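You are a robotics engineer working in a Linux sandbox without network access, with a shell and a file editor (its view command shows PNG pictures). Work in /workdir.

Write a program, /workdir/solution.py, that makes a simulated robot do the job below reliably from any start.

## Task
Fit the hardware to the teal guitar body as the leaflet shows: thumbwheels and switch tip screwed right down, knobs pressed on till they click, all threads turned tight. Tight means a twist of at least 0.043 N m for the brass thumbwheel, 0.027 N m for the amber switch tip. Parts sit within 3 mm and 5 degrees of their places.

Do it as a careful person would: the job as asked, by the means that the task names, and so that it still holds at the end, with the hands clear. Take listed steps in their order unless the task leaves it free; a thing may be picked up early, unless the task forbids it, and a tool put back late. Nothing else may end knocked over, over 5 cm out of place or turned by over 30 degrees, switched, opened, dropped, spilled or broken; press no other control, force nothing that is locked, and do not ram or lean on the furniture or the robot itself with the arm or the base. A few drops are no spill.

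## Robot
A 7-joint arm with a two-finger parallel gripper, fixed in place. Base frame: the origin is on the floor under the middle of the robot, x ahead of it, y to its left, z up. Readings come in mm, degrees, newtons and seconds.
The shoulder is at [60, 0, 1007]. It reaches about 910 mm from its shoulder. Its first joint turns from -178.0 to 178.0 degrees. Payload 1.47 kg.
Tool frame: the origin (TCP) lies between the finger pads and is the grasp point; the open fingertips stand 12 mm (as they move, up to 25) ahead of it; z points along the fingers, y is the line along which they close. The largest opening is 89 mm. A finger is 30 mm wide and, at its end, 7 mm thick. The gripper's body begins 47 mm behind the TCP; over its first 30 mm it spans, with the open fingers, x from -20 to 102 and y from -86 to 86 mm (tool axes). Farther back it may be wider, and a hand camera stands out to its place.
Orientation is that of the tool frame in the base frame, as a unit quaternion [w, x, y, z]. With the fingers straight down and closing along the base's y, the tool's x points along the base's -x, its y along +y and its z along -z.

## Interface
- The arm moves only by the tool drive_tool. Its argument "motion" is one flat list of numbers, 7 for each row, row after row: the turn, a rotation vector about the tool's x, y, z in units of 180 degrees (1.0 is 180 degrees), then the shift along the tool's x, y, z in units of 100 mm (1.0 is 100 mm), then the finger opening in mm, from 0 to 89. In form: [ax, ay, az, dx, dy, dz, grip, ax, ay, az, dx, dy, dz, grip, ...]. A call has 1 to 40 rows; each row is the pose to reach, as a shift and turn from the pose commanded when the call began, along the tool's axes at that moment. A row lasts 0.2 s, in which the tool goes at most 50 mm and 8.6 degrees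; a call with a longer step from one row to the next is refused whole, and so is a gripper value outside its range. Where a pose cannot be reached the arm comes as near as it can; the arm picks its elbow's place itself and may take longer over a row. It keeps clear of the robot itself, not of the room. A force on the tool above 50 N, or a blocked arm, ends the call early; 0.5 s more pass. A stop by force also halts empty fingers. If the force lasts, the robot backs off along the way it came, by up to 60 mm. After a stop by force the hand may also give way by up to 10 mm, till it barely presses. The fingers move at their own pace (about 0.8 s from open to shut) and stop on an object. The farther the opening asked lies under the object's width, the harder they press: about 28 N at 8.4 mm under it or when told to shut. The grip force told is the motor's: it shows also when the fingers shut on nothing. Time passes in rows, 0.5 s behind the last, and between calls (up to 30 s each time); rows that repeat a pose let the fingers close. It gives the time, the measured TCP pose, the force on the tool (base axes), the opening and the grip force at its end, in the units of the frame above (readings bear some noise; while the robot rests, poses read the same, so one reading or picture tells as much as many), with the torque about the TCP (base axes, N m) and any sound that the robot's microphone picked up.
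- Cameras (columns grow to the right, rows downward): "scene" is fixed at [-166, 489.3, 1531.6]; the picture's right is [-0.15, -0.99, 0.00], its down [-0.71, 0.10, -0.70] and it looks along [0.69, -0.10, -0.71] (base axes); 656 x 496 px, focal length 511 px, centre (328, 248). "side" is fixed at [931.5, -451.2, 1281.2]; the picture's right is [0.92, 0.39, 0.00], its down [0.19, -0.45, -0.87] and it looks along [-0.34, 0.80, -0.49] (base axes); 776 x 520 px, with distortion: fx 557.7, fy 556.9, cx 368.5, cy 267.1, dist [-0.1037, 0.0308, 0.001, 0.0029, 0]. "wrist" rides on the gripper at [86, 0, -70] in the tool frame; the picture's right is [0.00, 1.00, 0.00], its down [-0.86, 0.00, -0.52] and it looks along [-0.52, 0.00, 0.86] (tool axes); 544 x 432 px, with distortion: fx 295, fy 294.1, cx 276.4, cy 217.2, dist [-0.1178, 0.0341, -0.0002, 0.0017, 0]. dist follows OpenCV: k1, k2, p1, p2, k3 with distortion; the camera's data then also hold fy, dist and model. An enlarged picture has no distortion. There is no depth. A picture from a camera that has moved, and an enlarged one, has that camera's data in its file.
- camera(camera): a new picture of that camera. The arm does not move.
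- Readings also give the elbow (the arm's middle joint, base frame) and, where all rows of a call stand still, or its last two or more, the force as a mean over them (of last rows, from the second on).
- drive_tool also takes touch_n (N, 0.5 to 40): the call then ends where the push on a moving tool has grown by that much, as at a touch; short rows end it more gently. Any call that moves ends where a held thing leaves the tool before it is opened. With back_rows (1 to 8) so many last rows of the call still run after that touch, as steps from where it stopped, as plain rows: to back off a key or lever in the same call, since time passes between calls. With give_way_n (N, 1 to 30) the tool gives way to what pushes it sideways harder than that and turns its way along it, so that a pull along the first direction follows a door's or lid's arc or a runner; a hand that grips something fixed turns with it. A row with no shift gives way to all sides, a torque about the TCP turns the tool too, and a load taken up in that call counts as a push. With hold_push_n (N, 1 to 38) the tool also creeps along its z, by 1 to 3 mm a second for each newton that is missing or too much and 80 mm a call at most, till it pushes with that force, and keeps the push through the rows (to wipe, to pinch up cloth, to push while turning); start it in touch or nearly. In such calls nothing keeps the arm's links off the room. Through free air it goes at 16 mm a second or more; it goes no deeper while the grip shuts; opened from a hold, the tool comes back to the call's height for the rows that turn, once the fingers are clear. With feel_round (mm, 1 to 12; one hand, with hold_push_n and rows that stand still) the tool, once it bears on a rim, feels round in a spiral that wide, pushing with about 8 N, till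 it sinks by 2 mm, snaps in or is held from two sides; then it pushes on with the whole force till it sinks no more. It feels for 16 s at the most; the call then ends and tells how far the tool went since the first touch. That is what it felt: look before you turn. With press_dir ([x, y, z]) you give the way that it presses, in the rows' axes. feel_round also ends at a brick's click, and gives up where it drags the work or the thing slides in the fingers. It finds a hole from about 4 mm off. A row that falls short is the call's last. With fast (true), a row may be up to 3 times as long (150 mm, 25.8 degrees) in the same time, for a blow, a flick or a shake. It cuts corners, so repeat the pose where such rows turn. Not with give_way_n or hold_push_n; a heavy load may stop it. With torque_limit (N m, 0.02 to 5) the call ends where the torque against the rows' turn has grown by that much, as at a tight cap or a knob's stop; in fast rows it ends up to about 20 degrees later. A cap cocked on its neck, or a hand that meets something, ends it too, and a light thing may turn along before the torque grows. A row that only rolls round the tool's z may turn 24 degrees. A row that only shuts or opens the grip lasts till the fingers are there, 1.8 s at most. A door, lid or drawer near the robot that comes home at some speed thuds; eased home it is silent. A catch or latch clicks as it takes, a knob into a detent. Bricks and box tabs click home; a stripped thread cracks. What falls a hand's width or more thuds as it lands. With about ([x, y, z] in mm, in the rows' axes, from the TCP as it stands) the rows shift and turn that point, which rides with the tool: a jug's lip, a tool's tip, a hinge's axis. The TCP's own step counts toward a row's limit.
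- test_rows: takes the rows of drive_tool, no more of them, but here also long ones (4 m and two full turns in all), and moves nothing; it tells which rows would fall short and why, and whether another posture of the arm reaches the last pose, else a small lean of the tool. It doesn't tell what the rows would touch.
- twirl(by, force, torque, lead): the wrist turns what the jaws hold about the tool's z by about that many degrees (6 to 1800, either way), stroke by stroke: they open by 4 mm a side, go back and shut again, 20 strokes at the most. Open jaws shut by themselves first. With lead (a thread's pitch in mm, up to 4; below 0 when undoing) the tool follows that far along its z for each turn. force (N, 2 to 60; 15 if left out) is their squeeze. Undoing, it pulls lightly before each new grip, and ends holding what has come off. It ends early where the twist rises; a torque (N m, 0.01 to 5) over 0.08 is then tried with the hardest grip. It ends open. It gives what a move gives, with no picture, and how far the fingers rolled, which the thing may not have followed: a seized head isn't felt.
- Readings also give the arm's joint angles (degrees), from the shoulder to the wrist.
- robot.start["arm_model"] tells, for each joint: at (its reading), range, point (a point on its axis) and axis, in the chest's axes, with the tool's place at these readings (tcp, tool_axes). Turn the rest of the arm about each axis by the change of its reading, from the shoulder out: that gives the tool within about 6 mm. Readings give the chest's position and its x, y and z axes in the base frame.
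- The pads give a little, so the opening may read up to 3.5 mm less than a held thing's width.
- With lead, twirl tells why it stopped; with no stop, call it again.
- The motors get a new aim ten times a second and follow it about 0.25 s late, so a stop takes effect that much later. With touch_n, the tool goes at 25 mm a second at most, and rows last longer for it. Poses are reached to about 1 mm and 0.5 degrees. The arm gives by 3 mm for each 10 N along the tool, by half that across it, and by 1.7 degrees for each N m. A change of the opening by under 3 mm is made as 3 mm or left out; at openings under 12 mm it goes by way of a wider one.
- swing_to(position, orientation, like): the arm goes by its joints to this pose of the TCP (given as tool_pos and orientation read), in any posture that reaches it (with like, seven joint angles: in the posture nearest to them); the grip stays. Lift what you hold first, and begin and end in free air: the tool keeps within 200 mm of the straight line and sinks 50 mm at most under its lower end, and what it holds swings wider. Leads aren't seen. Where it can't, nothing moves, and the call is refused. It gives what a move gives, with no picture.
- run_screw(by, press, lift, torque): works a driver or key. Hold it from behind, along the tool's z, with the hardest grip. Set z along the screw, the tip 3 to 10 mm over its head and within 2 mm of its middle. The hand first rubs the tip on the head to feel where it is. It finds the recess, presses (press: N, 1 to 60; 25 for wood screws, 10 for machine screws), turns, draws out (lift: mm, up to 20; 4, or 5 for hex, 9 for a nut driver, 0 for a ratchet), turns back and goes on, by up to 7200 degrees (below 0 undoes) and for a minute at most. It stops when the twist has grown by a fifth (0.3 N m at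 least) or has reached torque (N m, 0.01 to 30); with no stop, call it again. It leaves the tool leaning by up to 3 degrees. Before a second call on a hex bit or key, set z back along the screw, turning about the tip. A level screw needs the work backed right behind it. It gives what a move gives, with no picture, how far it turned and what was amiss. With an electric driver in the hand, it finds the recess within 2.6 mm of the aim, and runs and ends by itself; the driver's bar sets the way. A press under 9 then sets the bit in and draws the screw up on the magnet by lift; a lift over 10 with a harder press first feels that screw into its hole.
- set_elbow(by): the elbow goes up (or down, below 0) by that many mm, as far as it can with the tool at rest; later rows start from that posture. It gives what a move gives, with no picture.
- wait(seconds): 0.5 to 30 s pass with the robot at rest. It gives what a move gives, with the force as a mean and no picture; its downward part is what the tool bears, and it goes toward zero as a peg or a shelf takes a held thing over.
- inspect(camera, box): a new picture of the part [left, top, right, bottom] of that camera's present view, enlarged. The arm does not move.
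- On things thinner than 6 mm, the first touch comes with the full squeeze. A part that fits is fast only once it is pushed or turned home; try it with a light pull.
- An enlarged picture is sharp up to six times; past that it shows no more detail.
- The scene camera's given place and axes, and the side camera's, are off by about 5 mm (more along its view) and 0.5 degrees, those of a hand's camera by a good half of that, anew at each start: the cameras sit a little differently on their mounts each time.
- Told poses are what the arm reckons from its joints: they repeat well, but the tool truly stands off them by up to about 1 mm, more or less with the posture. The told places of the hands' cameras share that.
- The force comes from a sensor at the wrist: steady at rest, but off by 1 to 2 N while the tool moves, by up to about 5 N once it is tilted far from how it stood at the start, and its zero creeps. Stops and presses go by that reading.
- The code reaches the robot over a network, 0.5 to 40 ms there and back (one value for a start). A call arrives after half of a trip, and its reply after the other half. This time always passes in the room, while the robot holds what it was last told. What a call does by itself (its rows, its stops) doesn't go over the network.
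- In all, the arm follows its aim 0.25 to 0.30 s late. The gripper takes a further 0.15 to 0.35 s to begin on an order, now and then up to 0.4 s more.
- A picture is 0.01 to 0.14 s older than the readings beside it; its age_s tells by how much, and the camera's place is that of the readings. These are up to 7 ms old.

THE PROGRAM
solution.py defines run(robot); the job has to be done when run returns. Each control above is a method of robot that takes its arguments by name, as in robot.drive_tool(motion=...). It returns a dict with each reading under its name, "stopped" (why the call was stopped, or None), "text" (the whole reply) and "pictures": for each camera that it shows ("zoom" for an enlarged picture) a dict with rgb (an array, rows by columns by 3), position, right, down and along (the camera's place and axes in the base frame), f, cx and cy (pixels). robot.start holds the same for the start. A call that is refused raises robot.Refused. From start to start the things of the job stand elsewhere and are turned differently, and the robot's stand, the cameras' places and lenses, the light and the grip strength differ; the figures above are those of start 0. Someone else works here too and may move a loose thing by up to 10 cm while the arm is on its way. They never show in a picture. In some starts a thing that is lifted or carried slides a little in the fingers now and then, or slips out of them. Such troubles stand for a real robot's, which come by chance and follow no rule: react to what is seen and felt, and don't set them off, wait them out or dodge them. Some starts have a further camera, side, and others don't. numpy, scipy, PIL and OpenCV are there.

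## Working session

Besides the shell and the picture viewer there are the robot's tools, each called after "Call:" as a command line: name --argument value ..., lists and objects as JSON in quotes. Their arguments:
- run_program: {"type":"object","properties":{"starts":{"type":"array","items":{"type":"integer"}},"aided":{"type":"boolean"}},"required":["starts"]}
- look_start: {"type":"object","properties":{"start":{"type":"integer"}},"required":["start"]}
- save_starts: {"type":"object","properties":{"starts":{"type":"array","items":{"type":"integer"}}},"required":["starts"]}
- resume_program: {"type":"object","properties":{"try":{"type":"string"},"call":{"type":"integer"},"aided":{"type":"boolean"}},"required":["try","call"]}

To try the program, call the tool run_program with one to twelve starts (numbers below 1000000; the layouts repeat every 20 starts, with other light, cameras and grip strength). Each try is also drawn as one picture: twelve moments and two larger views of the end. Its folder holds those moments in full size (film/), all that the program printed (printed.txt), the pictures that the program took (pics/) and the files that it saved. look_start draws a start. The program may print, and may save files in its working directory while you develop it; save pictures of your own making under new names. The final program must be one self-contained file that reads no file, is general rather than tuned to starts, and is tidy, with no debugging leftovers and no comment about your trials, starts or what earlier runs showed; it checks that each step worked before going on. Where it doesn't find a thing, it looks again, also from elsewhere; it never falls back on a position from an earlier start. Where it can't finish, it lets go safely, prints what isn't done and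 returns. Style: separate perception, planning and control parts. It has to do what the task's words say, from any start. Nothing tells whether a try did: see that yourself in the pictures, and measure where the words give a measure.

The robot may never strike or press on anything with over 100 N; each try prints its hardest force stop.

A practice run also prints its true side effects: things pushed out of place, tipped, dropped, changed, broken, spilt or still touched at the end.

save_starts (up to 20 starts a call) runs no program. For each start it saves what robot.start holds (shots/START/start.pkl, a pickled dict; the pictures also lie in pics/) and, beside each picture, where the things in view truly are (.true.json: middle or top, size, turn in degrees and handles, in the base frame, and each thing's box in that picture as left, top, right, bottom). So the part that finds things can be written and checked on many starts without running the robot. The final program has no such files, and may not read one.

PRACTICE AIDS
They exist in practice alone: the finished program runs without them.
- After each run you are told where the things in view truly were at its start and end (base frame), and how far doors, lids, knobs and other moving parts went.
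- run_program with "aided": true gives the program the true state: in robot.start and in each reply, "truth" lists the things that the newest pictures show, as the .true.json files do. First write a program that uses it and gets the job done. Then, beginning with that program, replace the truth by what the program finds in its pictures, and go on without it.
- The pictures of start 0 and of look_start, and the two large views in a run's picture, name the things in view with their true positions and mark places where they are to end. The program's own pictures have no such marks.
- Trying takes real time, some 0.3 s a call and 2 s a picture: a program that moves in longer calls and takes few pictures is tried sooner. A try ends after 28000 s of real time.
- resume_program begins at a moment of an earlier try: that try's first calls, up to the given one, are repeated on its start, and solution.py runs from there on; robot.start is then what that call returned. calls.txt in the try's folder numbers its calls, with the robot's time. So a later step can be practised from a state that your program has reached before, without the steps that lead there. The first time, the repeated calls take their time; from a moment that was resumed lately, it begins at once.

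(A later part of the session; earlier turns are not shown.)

```bash
cd /workdir && wc -l src/*.py dev/harness.py && cat src/a_geometry.py
```

```text
   488 src/a_geometry.py
   661 src/b_perception.py
   332 src/c_planning.py
   298 src/d_control.py
   339 src/e_job.py
    72 dev/harness.py
  2190 total
"""Fits the hardware to the guitar body in the order of the leaflet.

Lengths are in mm, angles in degrees, and poses are 4 x 4 matrices in the base
frame. The file has five parts: geometry, perception, planning, control, the job.
"""
import copy
import itertools
from dataclasses import dataclass
from functools import cached_property, lru_cache

import cv2
import numpy as np
from scipy.ndimage import gaussian_filter1d
from scipy.spatial import ConvexHull
from scipy.spatial.transform import Rotation


# =============================================================================
# Geometry: poses, and the shapes of the guitar, its hardware and the hand
# =============================================================================

def shift(x=0.0, y=0.0, z=0.0):
    pose = np.eye(4)
    pose[:3, 3] = x, y, z
    return pose


def turn(x=0.0, y=0.0, z=0.0):
    """The pose that turns by this rotation vector."""
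    pose = np.eye(4)
    pose[:3, :3] = Rotation.from_rotvec([x, y, z], degrees=True).as_matrix()
    return pose


def step_pose(step):
    """The pose for six numbers: a shift, then a rotation vector."""
    return shift(*step[:3]) @ turn(*step[3:])


def pose_step(pose):
    return np.r_[pose[:3, 3], Rotation.from_matrix(pose[:3, :3]).as_rotvec(degrees=True)]


def inverse(pose):
    back = np.eye(4)
    back[:3, :3] = pose[:3, :3].T
    back[:3, 3] = -pose[:3, :3].T @ pose[:3, 3]
    return back


def raised(pose, height):
    return shift(z=height) @ pose


def apply(pose, points):
    return np.asarray(points, float) @ pose[:3, :3].T + pose[:3, 3]


def turn_between(start, end):
    """The angle by which one pose is turned against the other."""
    return float(np.linalg.norm(pose_step(inverse(start) @ end)[3:]))


def unit(vectors):
    return vectors / (np.linalg.norm(vectors, axis=-1, keepdims=True) + 1e-12)


def wrap(angle, period=360.0):
    return (angle + period / 2) % period - period / 2


def heading(vector):
    return float(np.degrees(np.arctan2(vector[1], vector[0])))


def tilt(pose):
    """The angle between the pose's z axis and straight up."""
    return float(np.degrees(np.arccos(np.clip(pose[2, 2], -1, 1))))


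def upright(pose, level=None):
    """The pose without its tilt, and at this level."""
    return shift(*pose[:2, 3], pose[2, 3] if level is None else level) @ turn(z=heading(pose[:3, 0]))


def box_corners(*ranges):
    return np.array(list(itertools.product(*ranges)), float)


def surface_points(ranges, spacing):
    axes = [np.linspace(a, b, int(abs(b - a) / spacing) + 2) for a, b in ranges]
    points = box_corners(*axes)
    return points[np.any([np.isin(points[:, k], ranges[k]) for k in range(3)], axis=0)]


def circle_points(radius, z, centre=(0, 0), count=48):
    angle = np.linspace(0, 2 * np.pi, count, endpoint=False)
    return np.c_[centre[0] + radius * np.cos(angle), centre[1] + radius * np.sin(angle),
                 np.full(count, float(z))]


def rectangle_points(half_x, half_y, z, centre=(0, 0)):
    signs = np.array([(-1, -1), (1, -1), (1, 1), (-1, 1)])
    return np.c_[signs * (half_x, half_y) + centre, np.full(4, float(z))]


def turned_points(profile, centre=(0, 0)):
    """Points of the solid that a profile of (radius, z) pairs sweeps about z."""
    return np.vstack([circle_points(radius, z, centre, 40) for radius, z in profile])


def resample(corners, spacing, least=12):
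    """Evenly spaced points of a closed polygon, with its direction at each."""
    sides = np.roll(corners, -1, axis=0) - corners
    lengths = np.linalg.norm(sides, axis=1)
    ends = np.cumsum(lengths)
    count = max(least, int(ends[-1] / spacing))
    along = (np.arange(count) + 0.5) * ends[-1] / count
    side = np.searchsorted(ends, along)
    directions = unit(sides[side])
    return corners[side] + directions * (along - ends[side] + lengths[side])[:, None], directions


class Solid:
    """The convex hull of some points."""

    def __init__(self, points):
        hull = ConvexHull(points)
        self.points = hull.points[hull.vertices]
        self.planes = np.unique(np.round(hull.equations, 5), axis=0)
        self.centre = (self.points.min(0) + self.points.max(0)) / 2
        self.radius = np.linalg.norm(self.points - self.centre, axis=1).max()

    def contains(self, points):
        return (points @ self.planes[:, :3].T + self.planes[:, 3]).max(1) < 0.1

    def silhouette(self, eye, spacing):
        along = unit(self.centre - eye)
        across = unit(np.cross(along, np.eye(3)[np.argmin(abs(along))]))
        rays = self.points - eye
        flat = np.c_[rays @ across, rays @ np.cross(along, across)] / (rays @ along)[:, None]
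        order = cv2.convexHull((flat * 1000).astype(np.float32), returnPoints=False)
        return resample(self.points[order.ravel()], spacing)

    def hides(self, points, eye, margin):
        """Which points the solid, grown by the margin, hides from the eye."""
        rays = eye - points
        miss = np.linalg.norm(np.cross(self.centre - points, unit(rays)), axis=1)
        hidden = miss < self.radius + 2 * abs(margin)
        if hidden.any():
            height = points[hidden] @ self.planes[:, :3].T + self.planes[:, 3] - margin
            slope = rays[hidden] @ self.planes[:, :3].T
            cross = -height / np.where(abs(slope) < 1e-9, 1e-9, slope)
            enter = np.where(slope <= -1e-9, cross, 0).max(1).clip(0)
            hidden[hidden] = enter < np.where(slope > -1e-9, cross, 1).min(1).clip(None, 1)
        return hidden


class Shape:
    """A rigid thing as it shows in pictures: creases, and solids with silhouettes."""

    def __init__(self, creases=(), rounded=(), solids=(), spacing=1.5):
        samples = [resample(np.asarray(crease, float), spacing) for crease in creases]
        self.points = np.vstack([s[0] for s in samples] + [np.zeros((0, 3))])
        self.directions = np.vstack([s[1] for s in samples] + [np.zeros((0, 3))])
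        self.rounded = [Solid(points) for points in rounded]
        self.solids = self.rounded + [Solid(points) for points in solids]
        self.spacing = spacing
        points = np.vstack([self.points] + [solid.points for solid in self.solids])
        self.low, self.high = points.min(0), points.max(0)
        self.middle = (self.low + self.high) / 2

    def hides(self, points, eye, margin):
        hidden = np.zeros(len(points), bool)
        for solid in self.solids:
            hidden |= solid.hides(points, eye, margin)
        return hidden

    def bounds(self, margin=0.0):
        """The corners of the box round the shape."""
        return box_corners(*zip(self.low - margin, self.high + margin))

    @cached_property
    def shell(self):
        """Points all over the box round the shape."""
        return surface_points(list(zip(self.low, self.high)), 3)

    @cached_property
    def underside(self):
        """Points spread over the face on which the shape stands."""
        points = box_corners(*[np.linspace(-half, half, int(half) + 1) for half in self.high[:2] - 0.1], (2,))
        return points[np.any([solid.contains(points) for solid in self.solids], axis=0)] * (1, 1, 0)

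    @cached_property
    def core(self):
        """Points well inside the solids."""
        return np.vstack([(s.centre + 0.6 * (s.points - s.centre))[::1 + len(s.points) // 40]
                          for s in self.solids if s.radius > 8])

    def contour(self, eye):
        """The edge points seen from the eye, and the edges' directions there."""
        outlines = [solid.silhouette(eye, self.spacing) for solid in self.rounded]
        points = np.vstack([self.points] + [o[0] for o in outlines])
        directions = np.vstack([self.directions] + [o[1] for o in outlines])
        seen = ~self.hides(points, eye, -0.15)
        return points[seen], directions[seen]


class Assembly:
    """Shapes that are fixed to one another, each with its pose."""

    def __init__(self, members):
        self.members = members

    def contour(self, eye):
        contours = []
        for member in self.members:
            shape, pose = member
            points, directions = shape.contour(apply(inverse(pose), eye))
            points, directions = apply(pose, points), directions @ pose[:3, :3].T
            seen = ~hidden_by([other for other in self.members if other is not member], points, eye)
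            contours.append((points[seen], directions[seen]))
        return tuple(map(np.vstack, zip(*contours)))


def hidden_by(blockers, points, eye):
    """Which points lie behind any of the shapes, each given with its pose."""
    hidden = np.zeros(len(points), bool)
    for shape, pose in blockers:
        back = inverse(pose)
        hidden[~hidden] = shape.hides(apply(back, points[~hidden]), apply(back, eye), 0.7)
    return hidden


def box_creases(half_x, half_y, height):
    return [rectangle_points(half_x, half_y, z) for z in (0, height)]


def bar_shape(half_x, half_y, height, holes, hole_radius, studs=()):
    creases = box_creases(half_x, half_y, height)
    creases += [circle_points(hole_radius, height, (0, y)) for y in holes]
    block = box_corners((-half_x, half_x), (-half_y, half_y), (0, height))
    return Shape(creases, rounded=studs, solids=[block])


def pickup_shape():
    ball = 2 * unit(box_corners(*[np.linspace(-1, 1, 6)] * 3))
    cover = (box_corners((-17, 17), (-33, 33), (2, 24))[:, None] + ball).reshape(-1, 3)
    poles = [circle_points(2.4, 26.3, (x, y)) for x in (-9, 9) for y in range(-25, 26, 10)]
    return Shape(poles, rounded=[cover])


def ring_shape():
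    walls = [box_corners((s * 19.75, s * 23.5), (-46, 46), (0, 7.4)) for s in (-1, 1)]
    walls += [box_corners((-23.5, 23.5), (s * 35.75, s * 46), (0, 7.4)) for s in (-1, 1)]
    return Shape(box_creases(23.4, 45.9, 7.4) + box_creases(19.75, 35.75, 7.4), solids=walls)


# The guitar's frame lies on its top, in the middle of the bridge pickup's cavity,
# with x toward the neck.
USUAL_TABLE = 740.0
BODY_HEIGHT = 42.0
BOARD_HEIGHT = 8.0
CAVITIES = ((0, 0), (85, 0))
BRIDGE_POSTS = ((-52, 37), (-52, -37))
TAIL_STUDS = ((-102, 41), (-102, -41))
POT_SHAFTS = ((-80, -105), (-130, -105))
SWITCH_POST = (-30, -105)
FLANK = [(-200, 0), (-199, 30), (-195, 62), (-188, 89), (-174, 115), (-151, 140), (-120, 158),
         (-90, 162), (-60, 159), (-30, 150), (2, 136), (34, 115), (47, 111), (61, 111),
         (76, 113), (138, 134), (155, 136)]
HORNS = [(184, 133), (214, 122), (227, 105), (221, 94), (188, 80), (166, 58), (166, 46),
         (184, 29), (184, -29), (164, -52), (170, -78), (186, -94), (190, -104), (186, -119),
         (170, -133)]
OUTLINE = np.array([(x, y, 0) for x, y in FLANK + HORNS] + [(x, -y, 0) for x, y in FLANK[:0:-1]],
                   float)


def guitar_shape():
    creases, rounded, solids = [], [], []
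    for centre in CAVITIES:
        creases += [rectangle_points(19.85, 35.85, -1.2, centre), rectangle_points(17.7, 33.7, -12, centre)]
        rims = [rectangle_points(19.85 + out, 35.85 + out, z, centre)
                for out, z in ((0, -16), (0, -1.2), (1.2, 0), (9, 0))]
        solids += [np.vstack([rim[[k - 1, k]] for rim in rims]) for k in range(4)]
    for centre in BRIDGE_POSTS:
        creases.append(circle_points(5, 4, centre))
        rounded.append(turned_points([(2, 4), (2, 23), (0.6, 24)], centre))
    for centre in TAIL_STUDS:
        creases += [circle_points(r, z, centre) for r, z in ((7, 3), (3.45, 19.4), (2, 21))]
        solids.append(turned_points([(3.45, 3), (3.45, 19.4), (2, 21)], centre))
    for centre in POT_SHAFTS:
        creases += [circle_points(r, z, centre) for r, z in ((4.5, 2.8), (3, 15.9), (2, 17))]
        solids.append(turned_points([(3, 3), (3, 15.9), (2, 17)], centre))
    creases += [circle_points(r, z, SWITCH_POST) for r, z in ((4.5, 2.8), (3, 8), (1, 18))]
    rounded.append(turned_points([(2, 8), (2, 16.7), (1, 18)], SWITCH_POST))
    solids.append(turned_points([(3, 3), (3, 8)], SWITCH_POST))
    return Shape(creases, rounded, solids)


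LEAFLET_ZONE = box_corners((-170, 280), (215, 400), (0, 240))
GUITAR = guitar_shape()
GUITAR_TOP = Shape([OUTLINE] + [rectangle_points(20.4, 36.4, 0, c) for c in CAVITIES], spacing=5.0)
BOARD = Shape([rectangle_points(80, 120, BOARD_HEIGHT)], spacing=5.0)


@dataclass(frozen=True)
class Hold:
    """Two parallel faces by which the fingers can take a part."""
    width: float            # from one face to the other
    length: float
    heights: tuple          # from where to where the faces reach over the part's underside
    lengthwise: bool = False    # the fingers close along the part's y, not along its x
    offset: float = 0.0     # from the part's middle, along the line of closing
    cost: float = 0.0

    @property
    def levels(self):
        return np.arange(self.heights[0] + 0.25, self.heights[1], 0.5)


@dataclass(frozen=True, eq=False)
class Kind:
    """A kind of part. Its frame lies in the middle of its underside, with y along its length."""
    name: str
    colour: str
    shape: Shape
    holds: tuple
    entry: float            # how high over the guitar's top it meets its posts or its rim,
    rest: float             # how high it comes to rest when it is put on,
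    home: float             # and how high it ends
    round: bool = False
    rack: tuple = ()        # the peg or the rails on which it may be laid out
    twist: float = 0.0      # the twist in N m at which its thread is tight
    clicks: bool = False

    @property
    def spins(self):
        """The turns about its z axis that leave the part as it is."""
        return [turn(z=angle) for angle in range(0, 360, 15 if self.round else 180)]

    @property
    def rack_height(self):
        return -self.rack[0][:, 2].min()

    @property
    def rolls(self):
        return self.round and self.shape.high[2] > self.shape.high[0]

    @property
    def least_score(self):
        """How much of its outline has to show; less where its colour gives it away."""
        return 0.4 if self.colour == 'black' else 0.52

    def is_lying(self, pose):
        return self.rolls and tilt(pose) > 45


def pickup_kind(name, colour):
    holds = Hold(38, 66, (2, 24)), Hold(70, 34, (2, 24), lengthwise=True, cost=0.6)
    return Kind(name, colour, pickup_shape(), holds, entry=0, rest=-12, home=-12)


BLACK_PICKUP = pickup_kind('black pickup', 'black')
GOLD_PICKUP = pickup_kind('gold pickup', 'gold')
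RING = Kind('pickup ring', 'grey', ring_shape(),
            (Hold(47, 92, (0, 7.4)), Hold(10.2, 24, (0, 7.4), True, offset=40.85, cost=2.0)),
            entry=14.5, rest=0, home=0)
BRIDGE = Kind('bridge', 'grey',
              bar_shape(6.9, 43.9, 10.7, (-37, 37), 2.8,
                        [box_corners((-2, 2), (y - 3.8, y + 3.8), (10.7, 14.2))
                         for y in 10.4 * (np.arange(6) - 2.5)]),
              (Hold(14, 88, (0, 10.7)),), entry=24, rest=9, home=9)
TAILPIECE = Kind('tailpiece', 'grey', bar_shape(8.9, 50.9, 12.9, (-41, 41), 4.3),
                 (Hold(18, 102, (0, 12.9)),), entry=21, rest=3, home=3)
PLATE = Kind('control plate', 'grey', bar_shape(16, 70, 3, (-50, 0, 50), 5.25),
             (Hold(32, 140, (0, 3)),), entry=18, rest=0, home=0,
             rack=tuple(box_corners((-23, 23), (y - 4, y + 4), (-8, 0)) for y in (-27, 27)))
WHEEL = Kind('thumbwheel', 'gold',
             Shape([circle_points(10, 5), circle_points(2.2, 5)],
                   [turned_points([(10, 0), (10, 5)])], spacing=1.0),
             (Hold(20, 2, (0, 5)),), entry=24, rest=7, home=4, round=True, twist=0.043,
             rack=(turned_points([(4, -7), (2, 5)]),))
TIP = Kind('switch tip', 'amber',
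           Shape([circle_points(2.9, 0)],
                 [turned_points([(6.2, 0), (6.2, 14.9), (4.8, 17), (3.1, 18.4), (0.1, 19)])], spacing=0.7),
           (Hold(12.4, 2, (0, 14)),), entry=18, rest=10.5, home=8, round=True, twist=0.027)
KNOB = Kind('knob', 'black',
            Shape([], [turned_points([(9.9, 0), (10, 13), (9.1, 16.2), (5.9, 18.2), (0.1, 19.1)])],
                  spacing=1.0),
            (Hold(19.8, 2, (0, 14)),), entry=17, rest=5, home=3.5, round=True, clicks=True)
KINDS = PLATE, RING, BLACK_PICKUP, GOLD_PICKUP, BRIDGE, TAILPIECE, WHEEL, KNOB, TIP


@dataclass(frozen=True)
class Step:
    """A step of the leaflet: a part, and its place in the guitar's frame."""
    kind: Kind
    place: tuple
    yaw: float = 0.0
    around: 'Step' = None   # the part that this one goes round

    def seat(self, height):
        return shift(*self.place, height) @ turn(z=self.yaw)


PICKUP_STEPS = Step(BLACK_PICKUP, CAVITIES[0]), Step(GOLD_PICKUP, CAVITIES[1])
STEPS = [*(Step(WHEEL, post) for post in BRIDGE_POSTS), *PICKUP_STEPS,
         *(Step(RING, step.place, around=step) for step in PICKUP_STEPS),
         Step(BRIDGE, (BRIDGE_POSTS[0][0], 0)), Step(TAILPIECE, (TAIL_STUDS[0][0], 0)),
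         Step(PLATE, POT_SHAFTS[0], 90), Step(TIP, SWITCH_POST),
         *(Step(KNOB, shaft) for shaft in POT_SHAFTS)]


def fingertip_reach(opening):
    """How far the fingertips stand ahead of the TCP; they swing on 55 mm links."""
    return float(np.sqrt(55 ** 2 - (opening / 2 - 9) ** 2) - 30)


HAND_BODY = [((-38, 38), (-52, 52), (-300, -47)), ((60, 104), (-22, 22), (-100, -55))]


def finger_blocks(opening):
    """The fingers as boxes in the tool frame: pads, backs and links."""
    tip, half = fingertip_reach(opening), opening / 2
    return [block for s in (-1, 1) for block in (
        ((-15, 15), (s * half, s * (half + 7)), (tip - 42, tip)),
        ((-8, 8), (s * half, s * (half + 13)), (tip - 42, tip - 7)),
        ((-15, 15), (s * half, s * (half + 42)), (-90, tip - 40)))]


@lru_cache(maxsize=None)
def fingers_shape(opening):
    return Shape(solids=[box_corners(*block) for block in finger_blocks(opening)])


@lru_cache(maxsize=None)
def hand_points(opening):
    """Points all over the hand, closest together at the fingertips."""
    blocks = zip(finger_blocks(opening) + HAND_BODY, (4, 4, 12) * 2 + (20, 12))
    return np.vstack([surface_points(block, spacing) for block, spacing in blocks])


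def fingertip_soles(opening):
    """The end faces of the two fingers, a little proud."""
    end, half = fingertip_reach(opening) - 0.5, opening / 2
    return [box_corners((-15, 15), (s * (half + 1), s * (half + 7)), (end,)) for s in (-1, 1)]


def fingertips_shape(opening):
    """The ends of the fingers' plates and pads; they serve to calibrate the hand's camera."""
    def slab(half_x, ys, end):
        arc = [(half_x - 3 + 3 * np.cos(a), end - 3 + 3 * np.sin(a))
               for a in np.radians([0, 30, 60, 90])]
        return [(s * x, y, z) for x, z in arc + [(half_x, end - 17)] for y in ys for s in (-1, 1)]

    tip, half = fingertip_reach(opening), opening / 2
    finger = np.array(slab(15.2, (half + 2.1, half + 7.05), tip)
                      + slab(14.35, (half, half + 2.1), tip - 1.1))
    return Shape(rounded=[finger, finger * (1, -1, 1)], spacing=0.5)


class Relief:
    """How high things stand on the table, on a millimetre grid."""
    CORNER, SIZE = np.array([-500, -1000]), (2000, 1700)

    def __init__(self, table):
        self.heights = np.full(self.SIZE, table, np.float32)
        self.grown = {0: self.heights}

    def paint(self, outline, height):
        cv2.fillPoly(self.heights, [np.int32(np.round(outline[:, :2] - self.CORNER))], float(height))

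    def add(self, solids):
        """Stands convex things on it, each given by its points."""
        for points in sorted(solids, key=lambda points: points[:, 2].max()):
            self.paint(cv2.convexHull(np.float32(points[:, :2]))[:, 0], points[:, 2].max())

    def under(self, points, margin=0):
        """The greatest height within the margin of each point."""
        if margin not in self.grown:
            disc = cv2.getStructuringElement(cv2.MORPH_ELLIPSE, (2 * margin + 1,) * 2)
            self.grown[margin] = cv2.dilate(self.heights, disc)
        columns, rows = np.int32(np.round(points[:, :2] - self.CORNER)).T
        return self.grown[margin][rows.clip(0, self.SIZE[0] - 1), columns.clip(0, self.SIZE[1] - 1)]

    def clearance(self, points, margin):
        return float((points[:, 2] - self.under(points, margin)).min())
```

```bash
cd /workdir && cat src/b_perception.py
```

```text
# =============================================================================
# Perception
# =============================================================================

def edge_field(image, faint):
    """For each pixel, the doubled direction of its colour edge; near zero where there is none."""
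    smooth = cv2.GaussianBlur(image, (0, 0), 0.8)
    across, down = (cv2.Sobel(smooth, cv2.CV_32F, *order, scale=1 / 8) for order in ((1, 0), (0, 1)))
    xx, yy, xy = (across * across).sum(2), (down * down).sum(2), (across * down).sum(2)
    return np.dstack([xx - yy, 2 * xy]) / (xx + yy + (2.5 * faint) ** 2)[:, :, None]


def doubled(normals):
    return np.c_[normals[:, 0] ** 2 - normals[:, 1] ** 2, 2 * normals[:, 0] * normals[:, 1]]


class View:
    """An enlarged (so undistorted) picture and the camera that took it."""

    def __init__(self, picture, mount_error=None, blockers=()):
        self.image = np.asarray(picture['rgb'], np.float32)
        self.size = np.array(self.image.shape[1::-1])
        self.focal = float(picture['f'])
        self.centre = np.array([picture['cx'], picture['cy']]) - 0.5
        axes = np.array([picture['right'], picture['down'], picture['along']], float).T
        self.told = shift(*picture['position'])
        self.told[:3, :3] = Rotation.from_matrix(axes).as_matrix()
        self.pose = self.told if mount_error is None else self.told @ mount_error
        self.blockers = list(blockers)
        grain = cv2.Laplacian(self.image[:, :, 1], cv2.CV_32F)
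        self.faint = 1.5 + 0.3 * float(np.median(abs(grain)))

    @property
    def eye(self):
        return self.pose[:3, 3]

    def pixels(self, local):
        """Pixels of points that are given in the camera's frame."""
        return self.focal * local[..., :2] / np.maximum(local[..., 2:], 1.0) + self.centre

    def project(self, points):
        return self.pixels(apply(inverse(self.pose), points))

    def holds(self, pixels):
        return ((pixels > 4) & (pixels < self.size - 5)).all(-1)

    def cast(self, pixels, level):
        """Where the rays through the pixels meet a level plane."""
        rays = np.c_[(pixels - self.centre) / self.focal, np.ones(len(pixels))] @ self.pose[:3, :3].T
        return self.eye + rays * ((level - self.eye[2]) / np.minimum(rays[:, 2], -0.3))[:, None]

    def shows(self, points):
        """Which points lie in the picture, and behind none of its blockers."""
        seen = self.holds(self.project(points))
        seen[seen] = ~hidden_by(self.blockers, points[seen], self.eye)
        return seen

    def behind(self, blockers):
        """The same view, with more things in the way."""
        view = copy.copy(self)
        view.blockers = self.blockers + list(blockers)
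        return view

    def sample(self, pixels):
        pixels = pixels.astype(np.float32)
        return cv2.remap(self.image, pixels[..., 0], pixels[..., 1], cv2.INTER_LINEAR,
                         borderMode=cv2.BORDER_REPLICATE)

    @cached_property
    def edge_field(self):
        return edge_field(self.image, self.faint)

    def edge_offsets(self, pixels, normals, reach):
        """How far along each normal the likeliest edge lies, and whether there is one."""
        steps = np.arange(-np.ceil(reach) - 3, np.ceil(reach) + 3.1, 0.5)
        line = pixels[:, None] + steps[:, None] * normals[:, None]
        sideways = (normals[:, ::-1] * (-1, 1))[:, None]
        strips = [self.sample(line + k * sideways) for k in (-1.5, -0.5, 0.5, 1.5)]
        profile = gaussian_filter1d(np.mean(strips, axis=0), 2.0, axis=1, order=1)
        slope = 2 * np.linalg.norm(profile, axis=2)
        askew = gaussian_filter1d(strips[3] - strips[0], 2.0, axis=1)
        aligned = np.linalg.norm(askew, axis=2) / 3 < 0.6 * slope
        peak = np.zeros_like(aligned)
        peak[:, 1:-1] = (slope[:, 1:-1] > slope[:, :-2]) & (slope[:, 1:-1] >= slope[:, 2:])
        peak &= aligned & (abs(steps) <= reach) & (slope > self.faint)
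        merit = peak * np.sqrt(slope) * np.exp(-(steps / reach) ** 2)
        rows, best = np.arange(len(pixels)), merit.argmax(1).clip(1, len(steps) - 2)
        before, top, after = (slope[rows, best + k] for k in (-1, 0, 1))
        fine = 0.25 * (before - after) / np.minimum(before - 2 * top + after, -1e-6)
        return steps[best] + fine.clip(-0.25, 0.25), merit.max(1) > 0


@dataclass
class Edges:
    """The edge points of a shape in one view, matched with the picture's edges."""
    view: View
    points: np.ndarray      # in the shape's frame
    normals: np.ndarray     # in the picture
    targets: np.ndarray     # pixels where the edges were found
    found: np.ndarray
    scale: float            # pixels for a mm
    seen: float             # the share of the contour that the view shows

    def misfit(self, pose):
        pixels = self.view.project(apply(pose, self.points))
        return ((self.targets - pixels) * self.normals).sum(1)

    def score(self, pose):
        """The share of the points that lie on an edge; those of rarer directions count more."""
        bins = np.int32(np.arctan2(*self.normals.T) % np.pi / np.pi * 5.99)
        hits = self.found & (abs(self.misfit(pose)) < 0.5 + 0.2 * self.scale)
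        return np.average(hits, weights=(np.bincount(bins)[bins] + len(bins) / 10) ** -0.7)

    def slopes(self, pose):
        """How the edges move with a step of the shape, and with one of the camera."""
        to_camera = inverse(self.view.pose) @ pose
        local = apply(to_camera, self.points)
        depth = local[:, 2:]
        pull = self.view.focal / depth * np.c_[
            self.normals, -(self.normals * local[:, :2] / depth).sum(1)]
        own = pull @ to_camera[:3, :3]
        return np.c_[own, np.radians(np.cross(self.points, own)),
                     -pull, -np.radians(np.cross(local, pull))]


def visible_edges(shape, pose, view):
    """The shape's edge points that the view shows, each matched with its own pixel."""
    points, directions = shape.contour(apply(inverse(pose), view.eye))
    seen = view.shows(apply(pose, points))
    if seen.sum() < 6:
        return None
    points, directions = points[seen], directions[seen]
    pixels = view.project(apply(pose, points))
    along = unit(view.project(apply(pose, points + 0.1 * directions)) - pixels)
    scale = view.focal / np.median(apply(inverse(view.pose) @ pose, points)[:, 2])
    return Edges(view, points, along[:, ::-1] * (-1, 1), pixels, seen[seen], scale, seen.mean())


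def match_edges(edges, reach):
    """Matches each edge point with the likeliest edge within reach."""
    offsets, edges.found = edges.view.edge_offsets(edges.targets, edges.normals,
                                                   max(1.5, reach * edges.scale))
    edges.targets = edges.targets + offsets[:, None] * edges.normals
    return edges


def match_shifted(edges, reach):
    """Matches the whole contour at once, at the shift in the picture that suits it best."""
    radius = reach * edges.scale
    stride = max(1.0, radius / 12)
    steps = np.arange(-12, 13) * stride
    shifts = np.array([s for s in itertools.product(steps, steps) if np.hypot(*s) <= radius])
    places = (edges.targets + shifts[:, None]).astype(np.float32)
    found = cv2.remap(cv2.GaussianBlur(edges.view.edge_field, (0, 0), stride),
                      places[..., 0], places[..., 1], cv2.INTER_LINEAR)
    merit = (found * doubled(edges.normals)).sum((1, 2))
    merit *= 1 - 0.15 * (shifts ** 2).sum(1) / radius ** 2
    edges.targets = edges.targets + shifts[merit.argmax()]
    return edges


@dataclass
class Fit:
    pose: np.ndarray
    score: float    # the share of the visible edge points that lie on an edge
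    seen: float     # the share of the edge points that were visible, in the best view


def fit_shape(shape, guess, views, doubt, search=0.0, reaches=(1.5, 1.0, 0.6, 0.4), mount_doubt=None):
    """Moves the shape from the guess till its edges lie on those of the pictures.

    doubt tells how far off the guess may be, for a shift along and a turn about
    each of the shape's axes. With mount_doubt the views' common mount error is
    fitted too, and the views' poses are updated.
    """
    pose, camera = guess, views[0].pose
    count = 6 if mount_doubt is None else 12
    stiffness = np.r_[doubt, mount_doubt or ()] ** -2.0
    rounds = [(match_shifted, search)] * bool(search) + [(match_edges, reach) for reach in reaches]
    for matcher, reach in rounds:
        visible = [visible_edges(shape, pose, view) for view in views]
        matches = [matcher(edges, reach) for edges in visible if edges]
        if not matches:
            return Fit(guess, 0.0, 0.0)
        for _ in range(4):
            strayed = np.r_[pose_step(inverse(guess) @ pose),
                            pose_step(inverse(camera) @ views[0].pose)][:count]
            normal, pull = np.diag(stiffness), -stiffness * strayed
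            for match in matches:
                misfit, slopes = match.misfit(pose), match.slopes(pose)[:, :count]
                spread = max(0.4, reach * match.scale / 3)
                noise = 1.0 + 0.3 * match.scale
                weights = match.found / (1 + (misfit / spread) ** 2) / noise ** 2
                normal += slopes.T @ (slopes * weights[:, None])
                pull += slopes.T @ (misfit * weights)
            step = np.linalg.solve(normal, pull)
            pose = pose @ step_pose(step[:6])
            if mount_doubt:
                for view in views:
                    view.pose = view.pose @ step_pose(step[6:])
    score = np.average([m.score(pose) for m in matches], weights=[m.seen for m in matches])
    return Fit(pose, float(score), max(m.seen for m in matches))


def refit_each(shape, fit, views):
    """Scores a fit in each view apart, as the arm's postures put them a millimetre out.

    The pose is the one that suits the last view.
    """
    fits = [fit_shape(shape, fit.pose, [view], (1, 1, 0.7, 0.1, 0.1, 0.1), reaches=(1.5, 0.8, 0.5))
            for view in views]
    if not fit.seen:
        return fit
    return Fit(fits[-1].pose, np.average([f.score for f in fits], weights=[f.seen + 1e-6 for f in fits]),
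               fit.seen)


def level_grid(low, high, level, cell):
    """The points of a grid on a level plane, in rows along x."""
    xs, ys = (np.arange(low[k], high[k], cell) for k in (0, 1))
    return np.dstack([*np.meshgrid(xs, ys), np.full((len(ys), len(xs)), float(level))])


def on_level(eye, points, level):
    """Where the eye sees the points on a level plane."""
    return eye + (points - eye) * (level - eye[2]) / (points[..., 2:] - eye[2])


def peaks(merit, count, gap):
    """The indices of the highest points of a map, at least gap cells apart."""
    merit, found = merit.astype(np.float32), []
    while len(found) < count and merit.max() > 0:
        row, column = np.unravel_index(merit.argmax(), merit.shape)
        found.append((row, column))
        cv2.circle(merit, (int(column), int(row)), int(gap), 0, -1)
    return found


def teal_bodies(views, level):
    """Rough poses at which the pictures show a teal patch like the guitar's top."""
    cell, half = 5, 55
    grid = level_grid((-400, -900), (1100, 900), level, cell)
    teal = np.zeros(grid.shape[:2], np.float32)
    for view in views:
        pixels = view.project(grid)
        red, green, blue = np.moveaxis(view.sample(pixels), -1, 0)
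        hue = (np.minimum(green, 1.35 * blue) - red) / (green + red + 20)
        teal = np.maximum(teal, view.holds(pixels) * np.clip((hue - 0.02) / 0.08, 0, 1))
    yaws, merits = range(0, 360, 6), []
    for yaw in yaws:
        body = np.zeros((2 * half + 1,) * 2, np.float32)
        cv2.fillPoly(body, [np.int32(apply(turn(z=yaw), OUTLINE)[:, :2] / cell + half + 0.5)], 1)
        border = cv2.dilate(body, np.ones((13, 13))) - body
        merits.append(cv2.filter2D(teal, -1, (body - border / 2) / body.sum()))
    merits = np.array(merits)
    return [shift(*grid[at]) @ turn(z=yaws[merits[:, at[0], at[1]].argmax()])
            for at in peaks(merits.max(0) - 0.1, 3, 200 / cell)]


class EdgeMap:
    """A view laid onto a level plane, with a map of its edges for each of twelve directions."""
    BORDER = 130

    def __init__(self, view, level, cell):
        corners = view.cast(box_corners((0, view.size[0]), (0, view.size[1])), level)
        self.view, self.level, self.cell = view, level, cell
        fine = level_grid(corners.min(0), corners.max(0), level, cell / 2)
        pixels = view.project(fine)
        colours = view.sample(pixels)
        edges = edge_field(colours, view.faint) * view.holds(pixels)[..., None]
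        self.grid = fine[::2, ::2]
        self.colours = cv2.blur(colours, (7, 7))[::2, ::2]
        self.maps = []
        for angle in np.radians(np.arange(12) * 30):
            along = np.clip((edges @ np.float32([np.cos(angle), np.sin(angle)]) - 0.35) / 0.5, 0, 1)
            spread = cv2.GaussianBlur(cv2.dilate(along, np.ones((3, 3))), (0, 0), 0.8)
            self.maps.append(np.pad(spread[::2, ::2], self.BORDER))

    def covered(self, outlines):
        """Which cells lie within the outlines."""
        cells = np.zeros(self.grid.shape[:2], np.uint8)
        for outline in outlines:
            cv2.fillPoly(cells, [np.int32((outline[:, :2] - self.grid[0, 0, :2]) / self.cell)], 1)
        return cells > 0

    def merit(self, shape, pose, rows, columns, eye):
        """How well the shape's contour lies on edges, with its middle at each of these cells."""
        points, directions = shape.contour(apply(inverse(pose), eye))
        every = max(1, len(points) // 90)
        start, end, middle = (on_level(eye, apply(pose, p[::every]), self.level)
                              for p in (points, points + 0.1 * directions, shape.middle[None]))
        along = end - start
        bins = np.round(np.degrees(np.arctan2(along[:, 0], -along[:, 1])) / 15).astype(int) % 12
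        cells = np.round((start - middle)[:, :2] / self.cell).astype(int) + self.BORDER
        total = np.zeros((rows.stop - rows.start, columns.stop - columns.start), np.float32)
        for (x, y), k in zip(cells, bins):
            total += self.maps[k][rows.start + y:rows.stop + y, columns.start + x:columns.stop + x]
        return total / len(cells)

    def scan(self, shape, poses, count, gap, tiles=1, allowed=True):
        """The places where the shape, in one of these poses shifted sideways, matches best.

        With several tiles, each sees the shape from the camera's own direction.
        """
        merits = np.zeros((len(poses), *self.grid.shape[:2]), np.float32)
        cuts = [np.linspace(0, size, tiles + 1).astype(int) for size in self.grid.shape[:2]]
        for row, column in itertools.product(range(tiles), repeat=2):
            rows, columns = slice(*cuts[0][row:row + 2]), slice(*cuts[1][column:column + 2])
            middle = self.grid[rows, columns].mean((0, 1)) if tiles > 1 else self.view.eye
< truncated lines 312-359 >
...seen) > len(points) / 3]
    if kind.colour == 'grey':
        return any(has_colour('grey', rgb) for rgb in colours)
    return bool(colours) and has_colour(kind.colour, min(colours, key=np.sum))


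def footprint(shape, pose):
    """The outline of the shape from above."""
    points = np.vstack([solid.points for solid in shape.solids] or [shape.points])
    return cv2.convexHull(np.float32(apply(pose, points)[:, :2]))[:, 0]


@dataclass(eq=False)
class Thing:
    kind: Kind
    pose: np.ndarray
    score: float = 1.0

    @property
    def middle(self):
        return apply(self.pose, self.kind.shape.middle)

    @property
    def merit(self):
        """A small round outline lies on edges by chance more easily."""
        return self.score - 0.2 * self.kind.round

    def overlaps(self, other):
        outlines = [footprint(thing.kind.shape, thing.pose) for thing in (self, other)]
        return cv2.intersectConvexConvex(*outlines)[0] > 0.3 * min(map(cv2.contourArea, outlines))


@dataclass
class Held:
    """A part in the hand."""
    kind: Kind
    pose: np.ndarray        # in the tool frame
    width: float
    origin: 'Stance'        # how it was taken

    def thing(self, tool):
        return Thing(self.kind, tool @ self.pose)

    @property
    def points(self):
        return apply(self.pose, self.kind.shape.shell)


def resting_poses(kind, level):
    """The ways in which a part can lie on a level surface."""
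    size = kind.shape.high - kind.shape.low
    if not kind.round:
        yaws = np.linspace(0, 180, int(size[1] / 2.3), endpoint=False)
        return [shift(z=level) @ turn(z=yaw) for yaw in yaws]
    lying = [shift(z=level + size[0] / 2) @ turn(z=yaw) @ turn(x=90) for yaw in range(0, 360, 24)]
    return [shift(z=level)] + (lying if kind.rolls else [])


def supporting_plane(points, relief, spot):
    """The plane (normal and offset) in which the points rest on the relief, weighed down at the spot."""
    support = np.c_[points[:, :2], relief.under(points)]
    planes = np.array([[0, 0, 1, -support[:, 2].max()]])
    if np.ptp(support[:, 2]) > 0:
        hull = ConvexHull(np.vstack([support, support.mean(0) - (0, 0, 200)])).equations
        planes = np.vstack([planes, hull[hull[:, 2] > 0.5]])
    return planes[((planes[:, :2] @ spot[:2] + planes[:, 3]) / planes[:, 2]).argmax()]


def settled_poses(kind, guess, relief, eye):
    """The poses in which the part could rest on the relief, and look as at the guess from the eye."""
    shape, seen = kind.shape, apply(guess, kind.shape.middle)
    stance = shift(z=shape.high[0]) @ turn(x=90) if kind.is_lying(guess) else np.eye(4)
    centre, ray, poses = apply(stance, shape.middle), seen - eye, []
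    for lean in ((0, 0, 0), (6, 0, 0), (-6, 0, 0), (0, 6, 0), (0, -6, 0)):
        frame = shift(*seen) @ turn(z=heading(guess[:3, 0])) @ shift(*-centre)
        for _ in range(3):
            spot = apply(frame, centre * (1, 1, 0) + lean)
            points = spot[None] if kind.round else apply(frame, shape.underside)
            plane = supporting_plane(points, relief, spot)
            normal = plane[:3]
            side = unit(np.cross(normal, guess[:3, 0]))
            frame = shift(*eye + ray * (centre[2] - plane[3] - normal @ eye) / (normal @ ray))
            frame[:3, :3] = np.c_[np.cross(side, normal), side, normal]
            frame = frame @ shift(*-centre)
        if all(abs(pose_step(inverse(pose) @ frame @ stance)).max() > 2.5 for pose in poses):
            poses.append(frame @ stance)
    return poses


def likely_poses(kind, guess, relief, eye):
    """The ways in which a part that was sighted at the guess could rest there."""
    shape = kind.shape
    if kind.rolls:
        stances = resting_poses(kind, 0)
        guesses = [shift(*apply(guess, shape.middle) - apply(pose, shape.middle)) @ pose for pose in stances]
    else:
        guesses = [guess @ shift(y=slide) for slide in ((0,) if kind.round else (0, -10, 10))]
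    return [pose for guess in guesses for pose in settled_poses(kind, guess, relief, eye)]


def fit_part(kind, starts, views, close):
    """The best fit of a part from any of these poses."""
    best = Fit(starts[0], 0.0, 0.0)
    for start in starts:
        spin = 0.01 if kind.round else 4
        doubt = ((4, 0.3, 4, 1.5, 12, spin) if kind.is_lying(start) else
                 (4, 4, 0.2, 0.05, 0.05, spin) if tilt(start) < 1 else (4, 4, 1.5, 3, 3, spin))
        fit = fit_shape(kind.shape, start, views, doubt, 6.0, (2.0, 1.3, 0.8, 0.5))
        if close and len(views) > 1:
            fit = refit_each(kind.shape, fit, views)
        if fit.score > best.score + 0.02:
            best = fit
        if best.score > 0.9 and not kind.is_lying(start):
            break
    return best


def fit_held(held, tool, view):
    """Where a part is in the hand. It is taken to have slid only if the picture clearly says so."""
    shape, guess = held.kind.shape, tool @ held.pose
    closing, gauged = abs(held.pose[1, :3]), abs(held.origin.part[2, :3])
    firm = fit_shape(shape, guess, [view], (*1.5 - 1.1 * gauged, *0.3 + 1.2 * closing), search=2)
    pads = shift(z=fingertip_reach(held.width) - 5)
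    swings = (0,) if firm.score > 0.7 else (0, -12, 12, -25, 25)
    slid = max((fit_shape(shape, tool @ pads @ turn(y=swing) @ inverse(pads) @ held.pose, [view],
                          (*5 - 4 * closing, *0.5 + 10 * closing), 8, (3, 2, 1.5, 1, 0.6, 0.4))
                for swing in swings), key=lambda fit: fit.score)
    log('held', pose_step(inverse(guess) @ firm.pose), firm.score, pose_step(inverse(guess) @ slid.pose), slid.score) #dev
    return slid if slid.score > firm.score + 0.06 else firm


SCAN_HEIGHT = 12.0


class Bench:
    """What is known of the guitar, the boards and the parts."""
    SURE = 0.66

    def __init__(self, guitar):
        self.guitar = guitar
        self.leaflet = apply(guitar, LEAFLET_ZONE)
        self.boards = []
        self.obstacles = []         # racks, and what the fingers have run into
        self.loose = []
        self.fitted = {}            # for each step, its part's pose in the guitar's frame
        self.refuted = []           # sightings that a closer look did not bear out

    @property
    def table(self):
        return self.guitar[2, 3] - BODY_HEIGHT

    def relief(self, loose=()):
        """The boards, the guitar with all that is fitted to it, and these loose parts."""
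        relief = Relief(self.table)
        relief.add([apply(board, BOARD.points) for board in self.boards] + [self.leaflet])
        relief.paint(apply(self.guitar, OUTLINE), self.guitar[2, 3])
        for cavity in CAVITIES:
            relief.paint(apply(self.guitar, rectangle_points(19, 35, 0, cavity)),
                         self.guitar[2, 3] + BLACK_PICKUP.home)
        posts = [apply(self.guitar, solid.points) for solid in GUITAR.solids if solid.centre[2] > 0]
        parts = [apply(thing.pose, solid.points) for thing in self.mounted() + list(loose)
                 for solid in thing.kind.shape.solids]
        relief.add(posts + parts + self.obstacles)
        return relief

    def mounted(self, without=None):
        return [Thing(step.kind, self.guitar @ pose) for step, pose in self.fitted.items()
                if step is not without]

    def rack_level(self, kind):
        return self.table + BOARD_HEIGHT + kind.rack_height

    def rack_of(self, thing):
        """The solids of the rack on which the part lies, if it does."""
        kind = thing.kind
        racked = kind.rack and tilt(thing.pose) < 1 and abs(thing.pose[2, 3] - self.rack_level(kind)) < 1
        return [apply(thing.pose, points) for points in kind.rack] if racked else []

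    def best(self, kind):
        """The most promising loose part of a kind, or None."""
        return max((thing for thing in self.loose if thing.kind is kind),
                   key=lambda thing: thing.score, default=None)

    def lacks(self, kind):
        needed = sum(step.kind is kind and step not in self.fitted for step in STEPS)
        return sum(thing.kind is kind and thing.score > self.SURE for thing in self.loose) < needed

    def measure(self, kind, guess, views, relief, close=True):
        """The part near the guess, or None if its edges or its colour are not there."""
        eye, middle = views[-1].eye, apply(guess, kind.shape.middle)
        starts = likely_poses(kind, guess, relief, eye)
        levels = [self.rack_level(kind)] if kind.rack and middle[2] < self.guitar[2, 3] - 5 else []
        places = [apply(self.guitar, (*step.place, 0)) for step in STEPS if step.kind is kind]
        if min(np.hypot(*(place - middle)[:2]) for place in places) < 15:
            levels += [self.guitar[2, 3] + kind.rest]
            starts += [guess]
        starts = [shift(*on_level(eye, middle, level + kind.shape.middle[2])[:2], level)
                  @ turn(z=heading(guess[:3, 0])) for level in levels] + starts
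        fit = fit_part(kind, starts, views, close)
        score = fit.score - 0.3 * max(0.0, 0.9 - fit.seen)
        good = score > kind.least_score and shows_colour(kind, fit.pose, views)
        return Thing(kind, fit.pose, score) if good else None

    def blockers(self, without=None):
        return [(thing.kind.shape, thing.pose) for thing in self.mounted(without)]

    def assembly(self, without=None):
        """The guitar with what is fitted to it."""
        return Assembly([(GUITAR, np.eye(4))] + [(step.kind.shape, pose) for step, pose in self.fitted.items()
                                                 if step is not without])

    def track_guitar(self, view, without=None):
        """Corrects the guitar's pose from a close view of some of it. Returns whether it was there."""
        fit = fit_shape(self.assembly(without), self.guitar, [view], (2, 2, 0.1, 0.01, 0.01, 0.3), search=5)
        log('track', pose_step(inverse(self.guitar) @ fit.pose), fit.score) #dev
        show('track', [view], (self.assembly(without), fit.pose)) #dev
        if fit.score > 0.4:
            self.guitar = fit.pose
        return fit.score > 0.4

    def measure_seat(self, step, view):
        """Where the step's part comes to rest, from the very edges that it goes onto."""
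        base = step.around
        shape, guess = (base.kind.shape, self.guitar @ self.fitted[base]) if base else (GUITAR, self.guitar)
        view = view.behind(self.blockers(base) + [(GUITAR, self.guitar)] * bool(base))
        fit = fit_shape(shape, guess, [view], (1, 1, 0.1, 0.01, 0.01, 0.7 if base else 0.15))
        log('seat', pose_step(inverse(guess) @ fit.pose), fit.score) #dev
        pose = fit.pose if fit.score > 0.4 else guess
        return raised(pose, step.kind.rest - base.kind.home) if base else pose @ step.seat(step.kind.rest)

    def measure_mounted(self, step, height, view):
        """The step's part in its place at about this height, or just over it; or None."""
        kind = step.kind
        self.track_guitar(view.behind([(kind.shape, self.guitar @ step.seat(height))]), step)
        view = view.behind(self.blockers(step) + [(GUITAR, self.guitar)])
        play = 0.3 if kind.round else 0.7
        fit = fit_shape(kind.shape, self.guitar @ step.seat(height), [view], (play, play, 4, 2, 2, play), search=6)
        log('check', pose_step(inverse(self.guitar @ step.seat(height)) @ fit.pose), fit.score) #dev
        show('check', [view], (kind.shape, fit.pose)) #dev
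        good = fit.score > 0.45 and shows_colour(kind, fit.pose, [view])
        return Thing(kind, fit.pose, fit.score) if good else None

    def sits(self, step, thing, height):
        """Whether the part is at the step's place, level, and no higher than about this."""
        pose = inverse(self.guitar @ step.seat(height)) @ thing.pose
        return np.hypot(*pose[:2, 3]) < 3.5 and pose[2, 3] < 2.2 and tilt(pose) < 5

    def snug(self, step, thing):
        """The pose in the guitar's frame in which the seated part ends."""
        return upright(inverse(self.guitar) @ thing.pose, step.kind.home)

    def add(self, thing):
        """Keeps the better one where two sightings overlap."""
        rivals = [other for other in self.loose if other.overlaps(thing)]
        if all(thing.merit > other.merit for other in rivals):
            self.loose = [other for other in self.loose if other not in rivals] + [thing]

    def update(self, views, keep=None):
        """Forgets the parts that have left their places in the views, and adds new ones.

        keep is a part that was measured from close by; no other sighting displaces it.
        """
        self.loose = [thing for thing in self.loose if not self.is_gone(thing, views)]
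        self.loose += [keep] if keep else []
        relief = self.relief()
        for view, on_guitar in itertools.product(views, (False, True)):
            kinds = list(filter(self.lacks, KINDS))
            level = self.guitar[2, 3] if on_guitar else self.table + BOARD_HEIGHT / 2
            edges = EdgeMap(view, level + SCAN_HEIGHT, 1.5) if kinds else None
            for kind in filter(self.lacks, kinds):
                for guess in self.guesses(kind, edges, on_guitar):
                    if self.is_news(Thing(kind, guess), views):
                        thing = self.measure(kind, guess, views, relief, close=False)
                        if thing and not (keep and keep.overlaps(thing)):
                            self.add(thing)

    def is_gone(self, thing, views):
        fit = fit_shape(thing.kind.shape, thing.pose, views, (2, 2, 1, 1, 1, 2), search=4)
        return fit.seen > 0.8 and (fit.score < thing.kind.least_score - 0.1
                                   or not shows_colour(thing.kind, fit.pose, views))

    def known(self):
        return self.mounted() + [thing for thing in self.loose if thing.score > self.SURE]

    def is_news(self, sighting, views):
        known = self.known() + [thing for thing in self.refuted if thing.kind is sighting.kind]
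        return not any(sighting.overlaps(thing) for thing in known) and (
            sighting.kind is RING or shows_colour(sighting.kind, sighting.pose, views))

    def guesses(self, kind, edges, on_guitar):
        """Poses at which the map may show a part of this kind, on the guitar or beside it."""
        region = edges.view.holds(edges.view.project(edges.grid))
        region &= edges.covered([apply(self.guitar, OUTLINE)]) == on_guitar
        region &= ~edges.covered([footprint(thing.kind.shape, thing.pose) for thing in self.known()])
        if kind.colour != 'grey':
            region &= has_colour(kind.colour, edges.colours)
        if not region.any():
            return []
        poses = resting_poses(kind, edges.level - SCAN_HEIGHT)
        if kind.rack and not on_guitar:
            poses += resting_poses(kind, self.rack_level(kind))
        tiles = 3 if kind.round or kind.shape.high[2] > 20 else 1
        return edges.scan(kind.shape, poses, 4, max(12, kind.shape.high[1] / 2), tiles, region)
```

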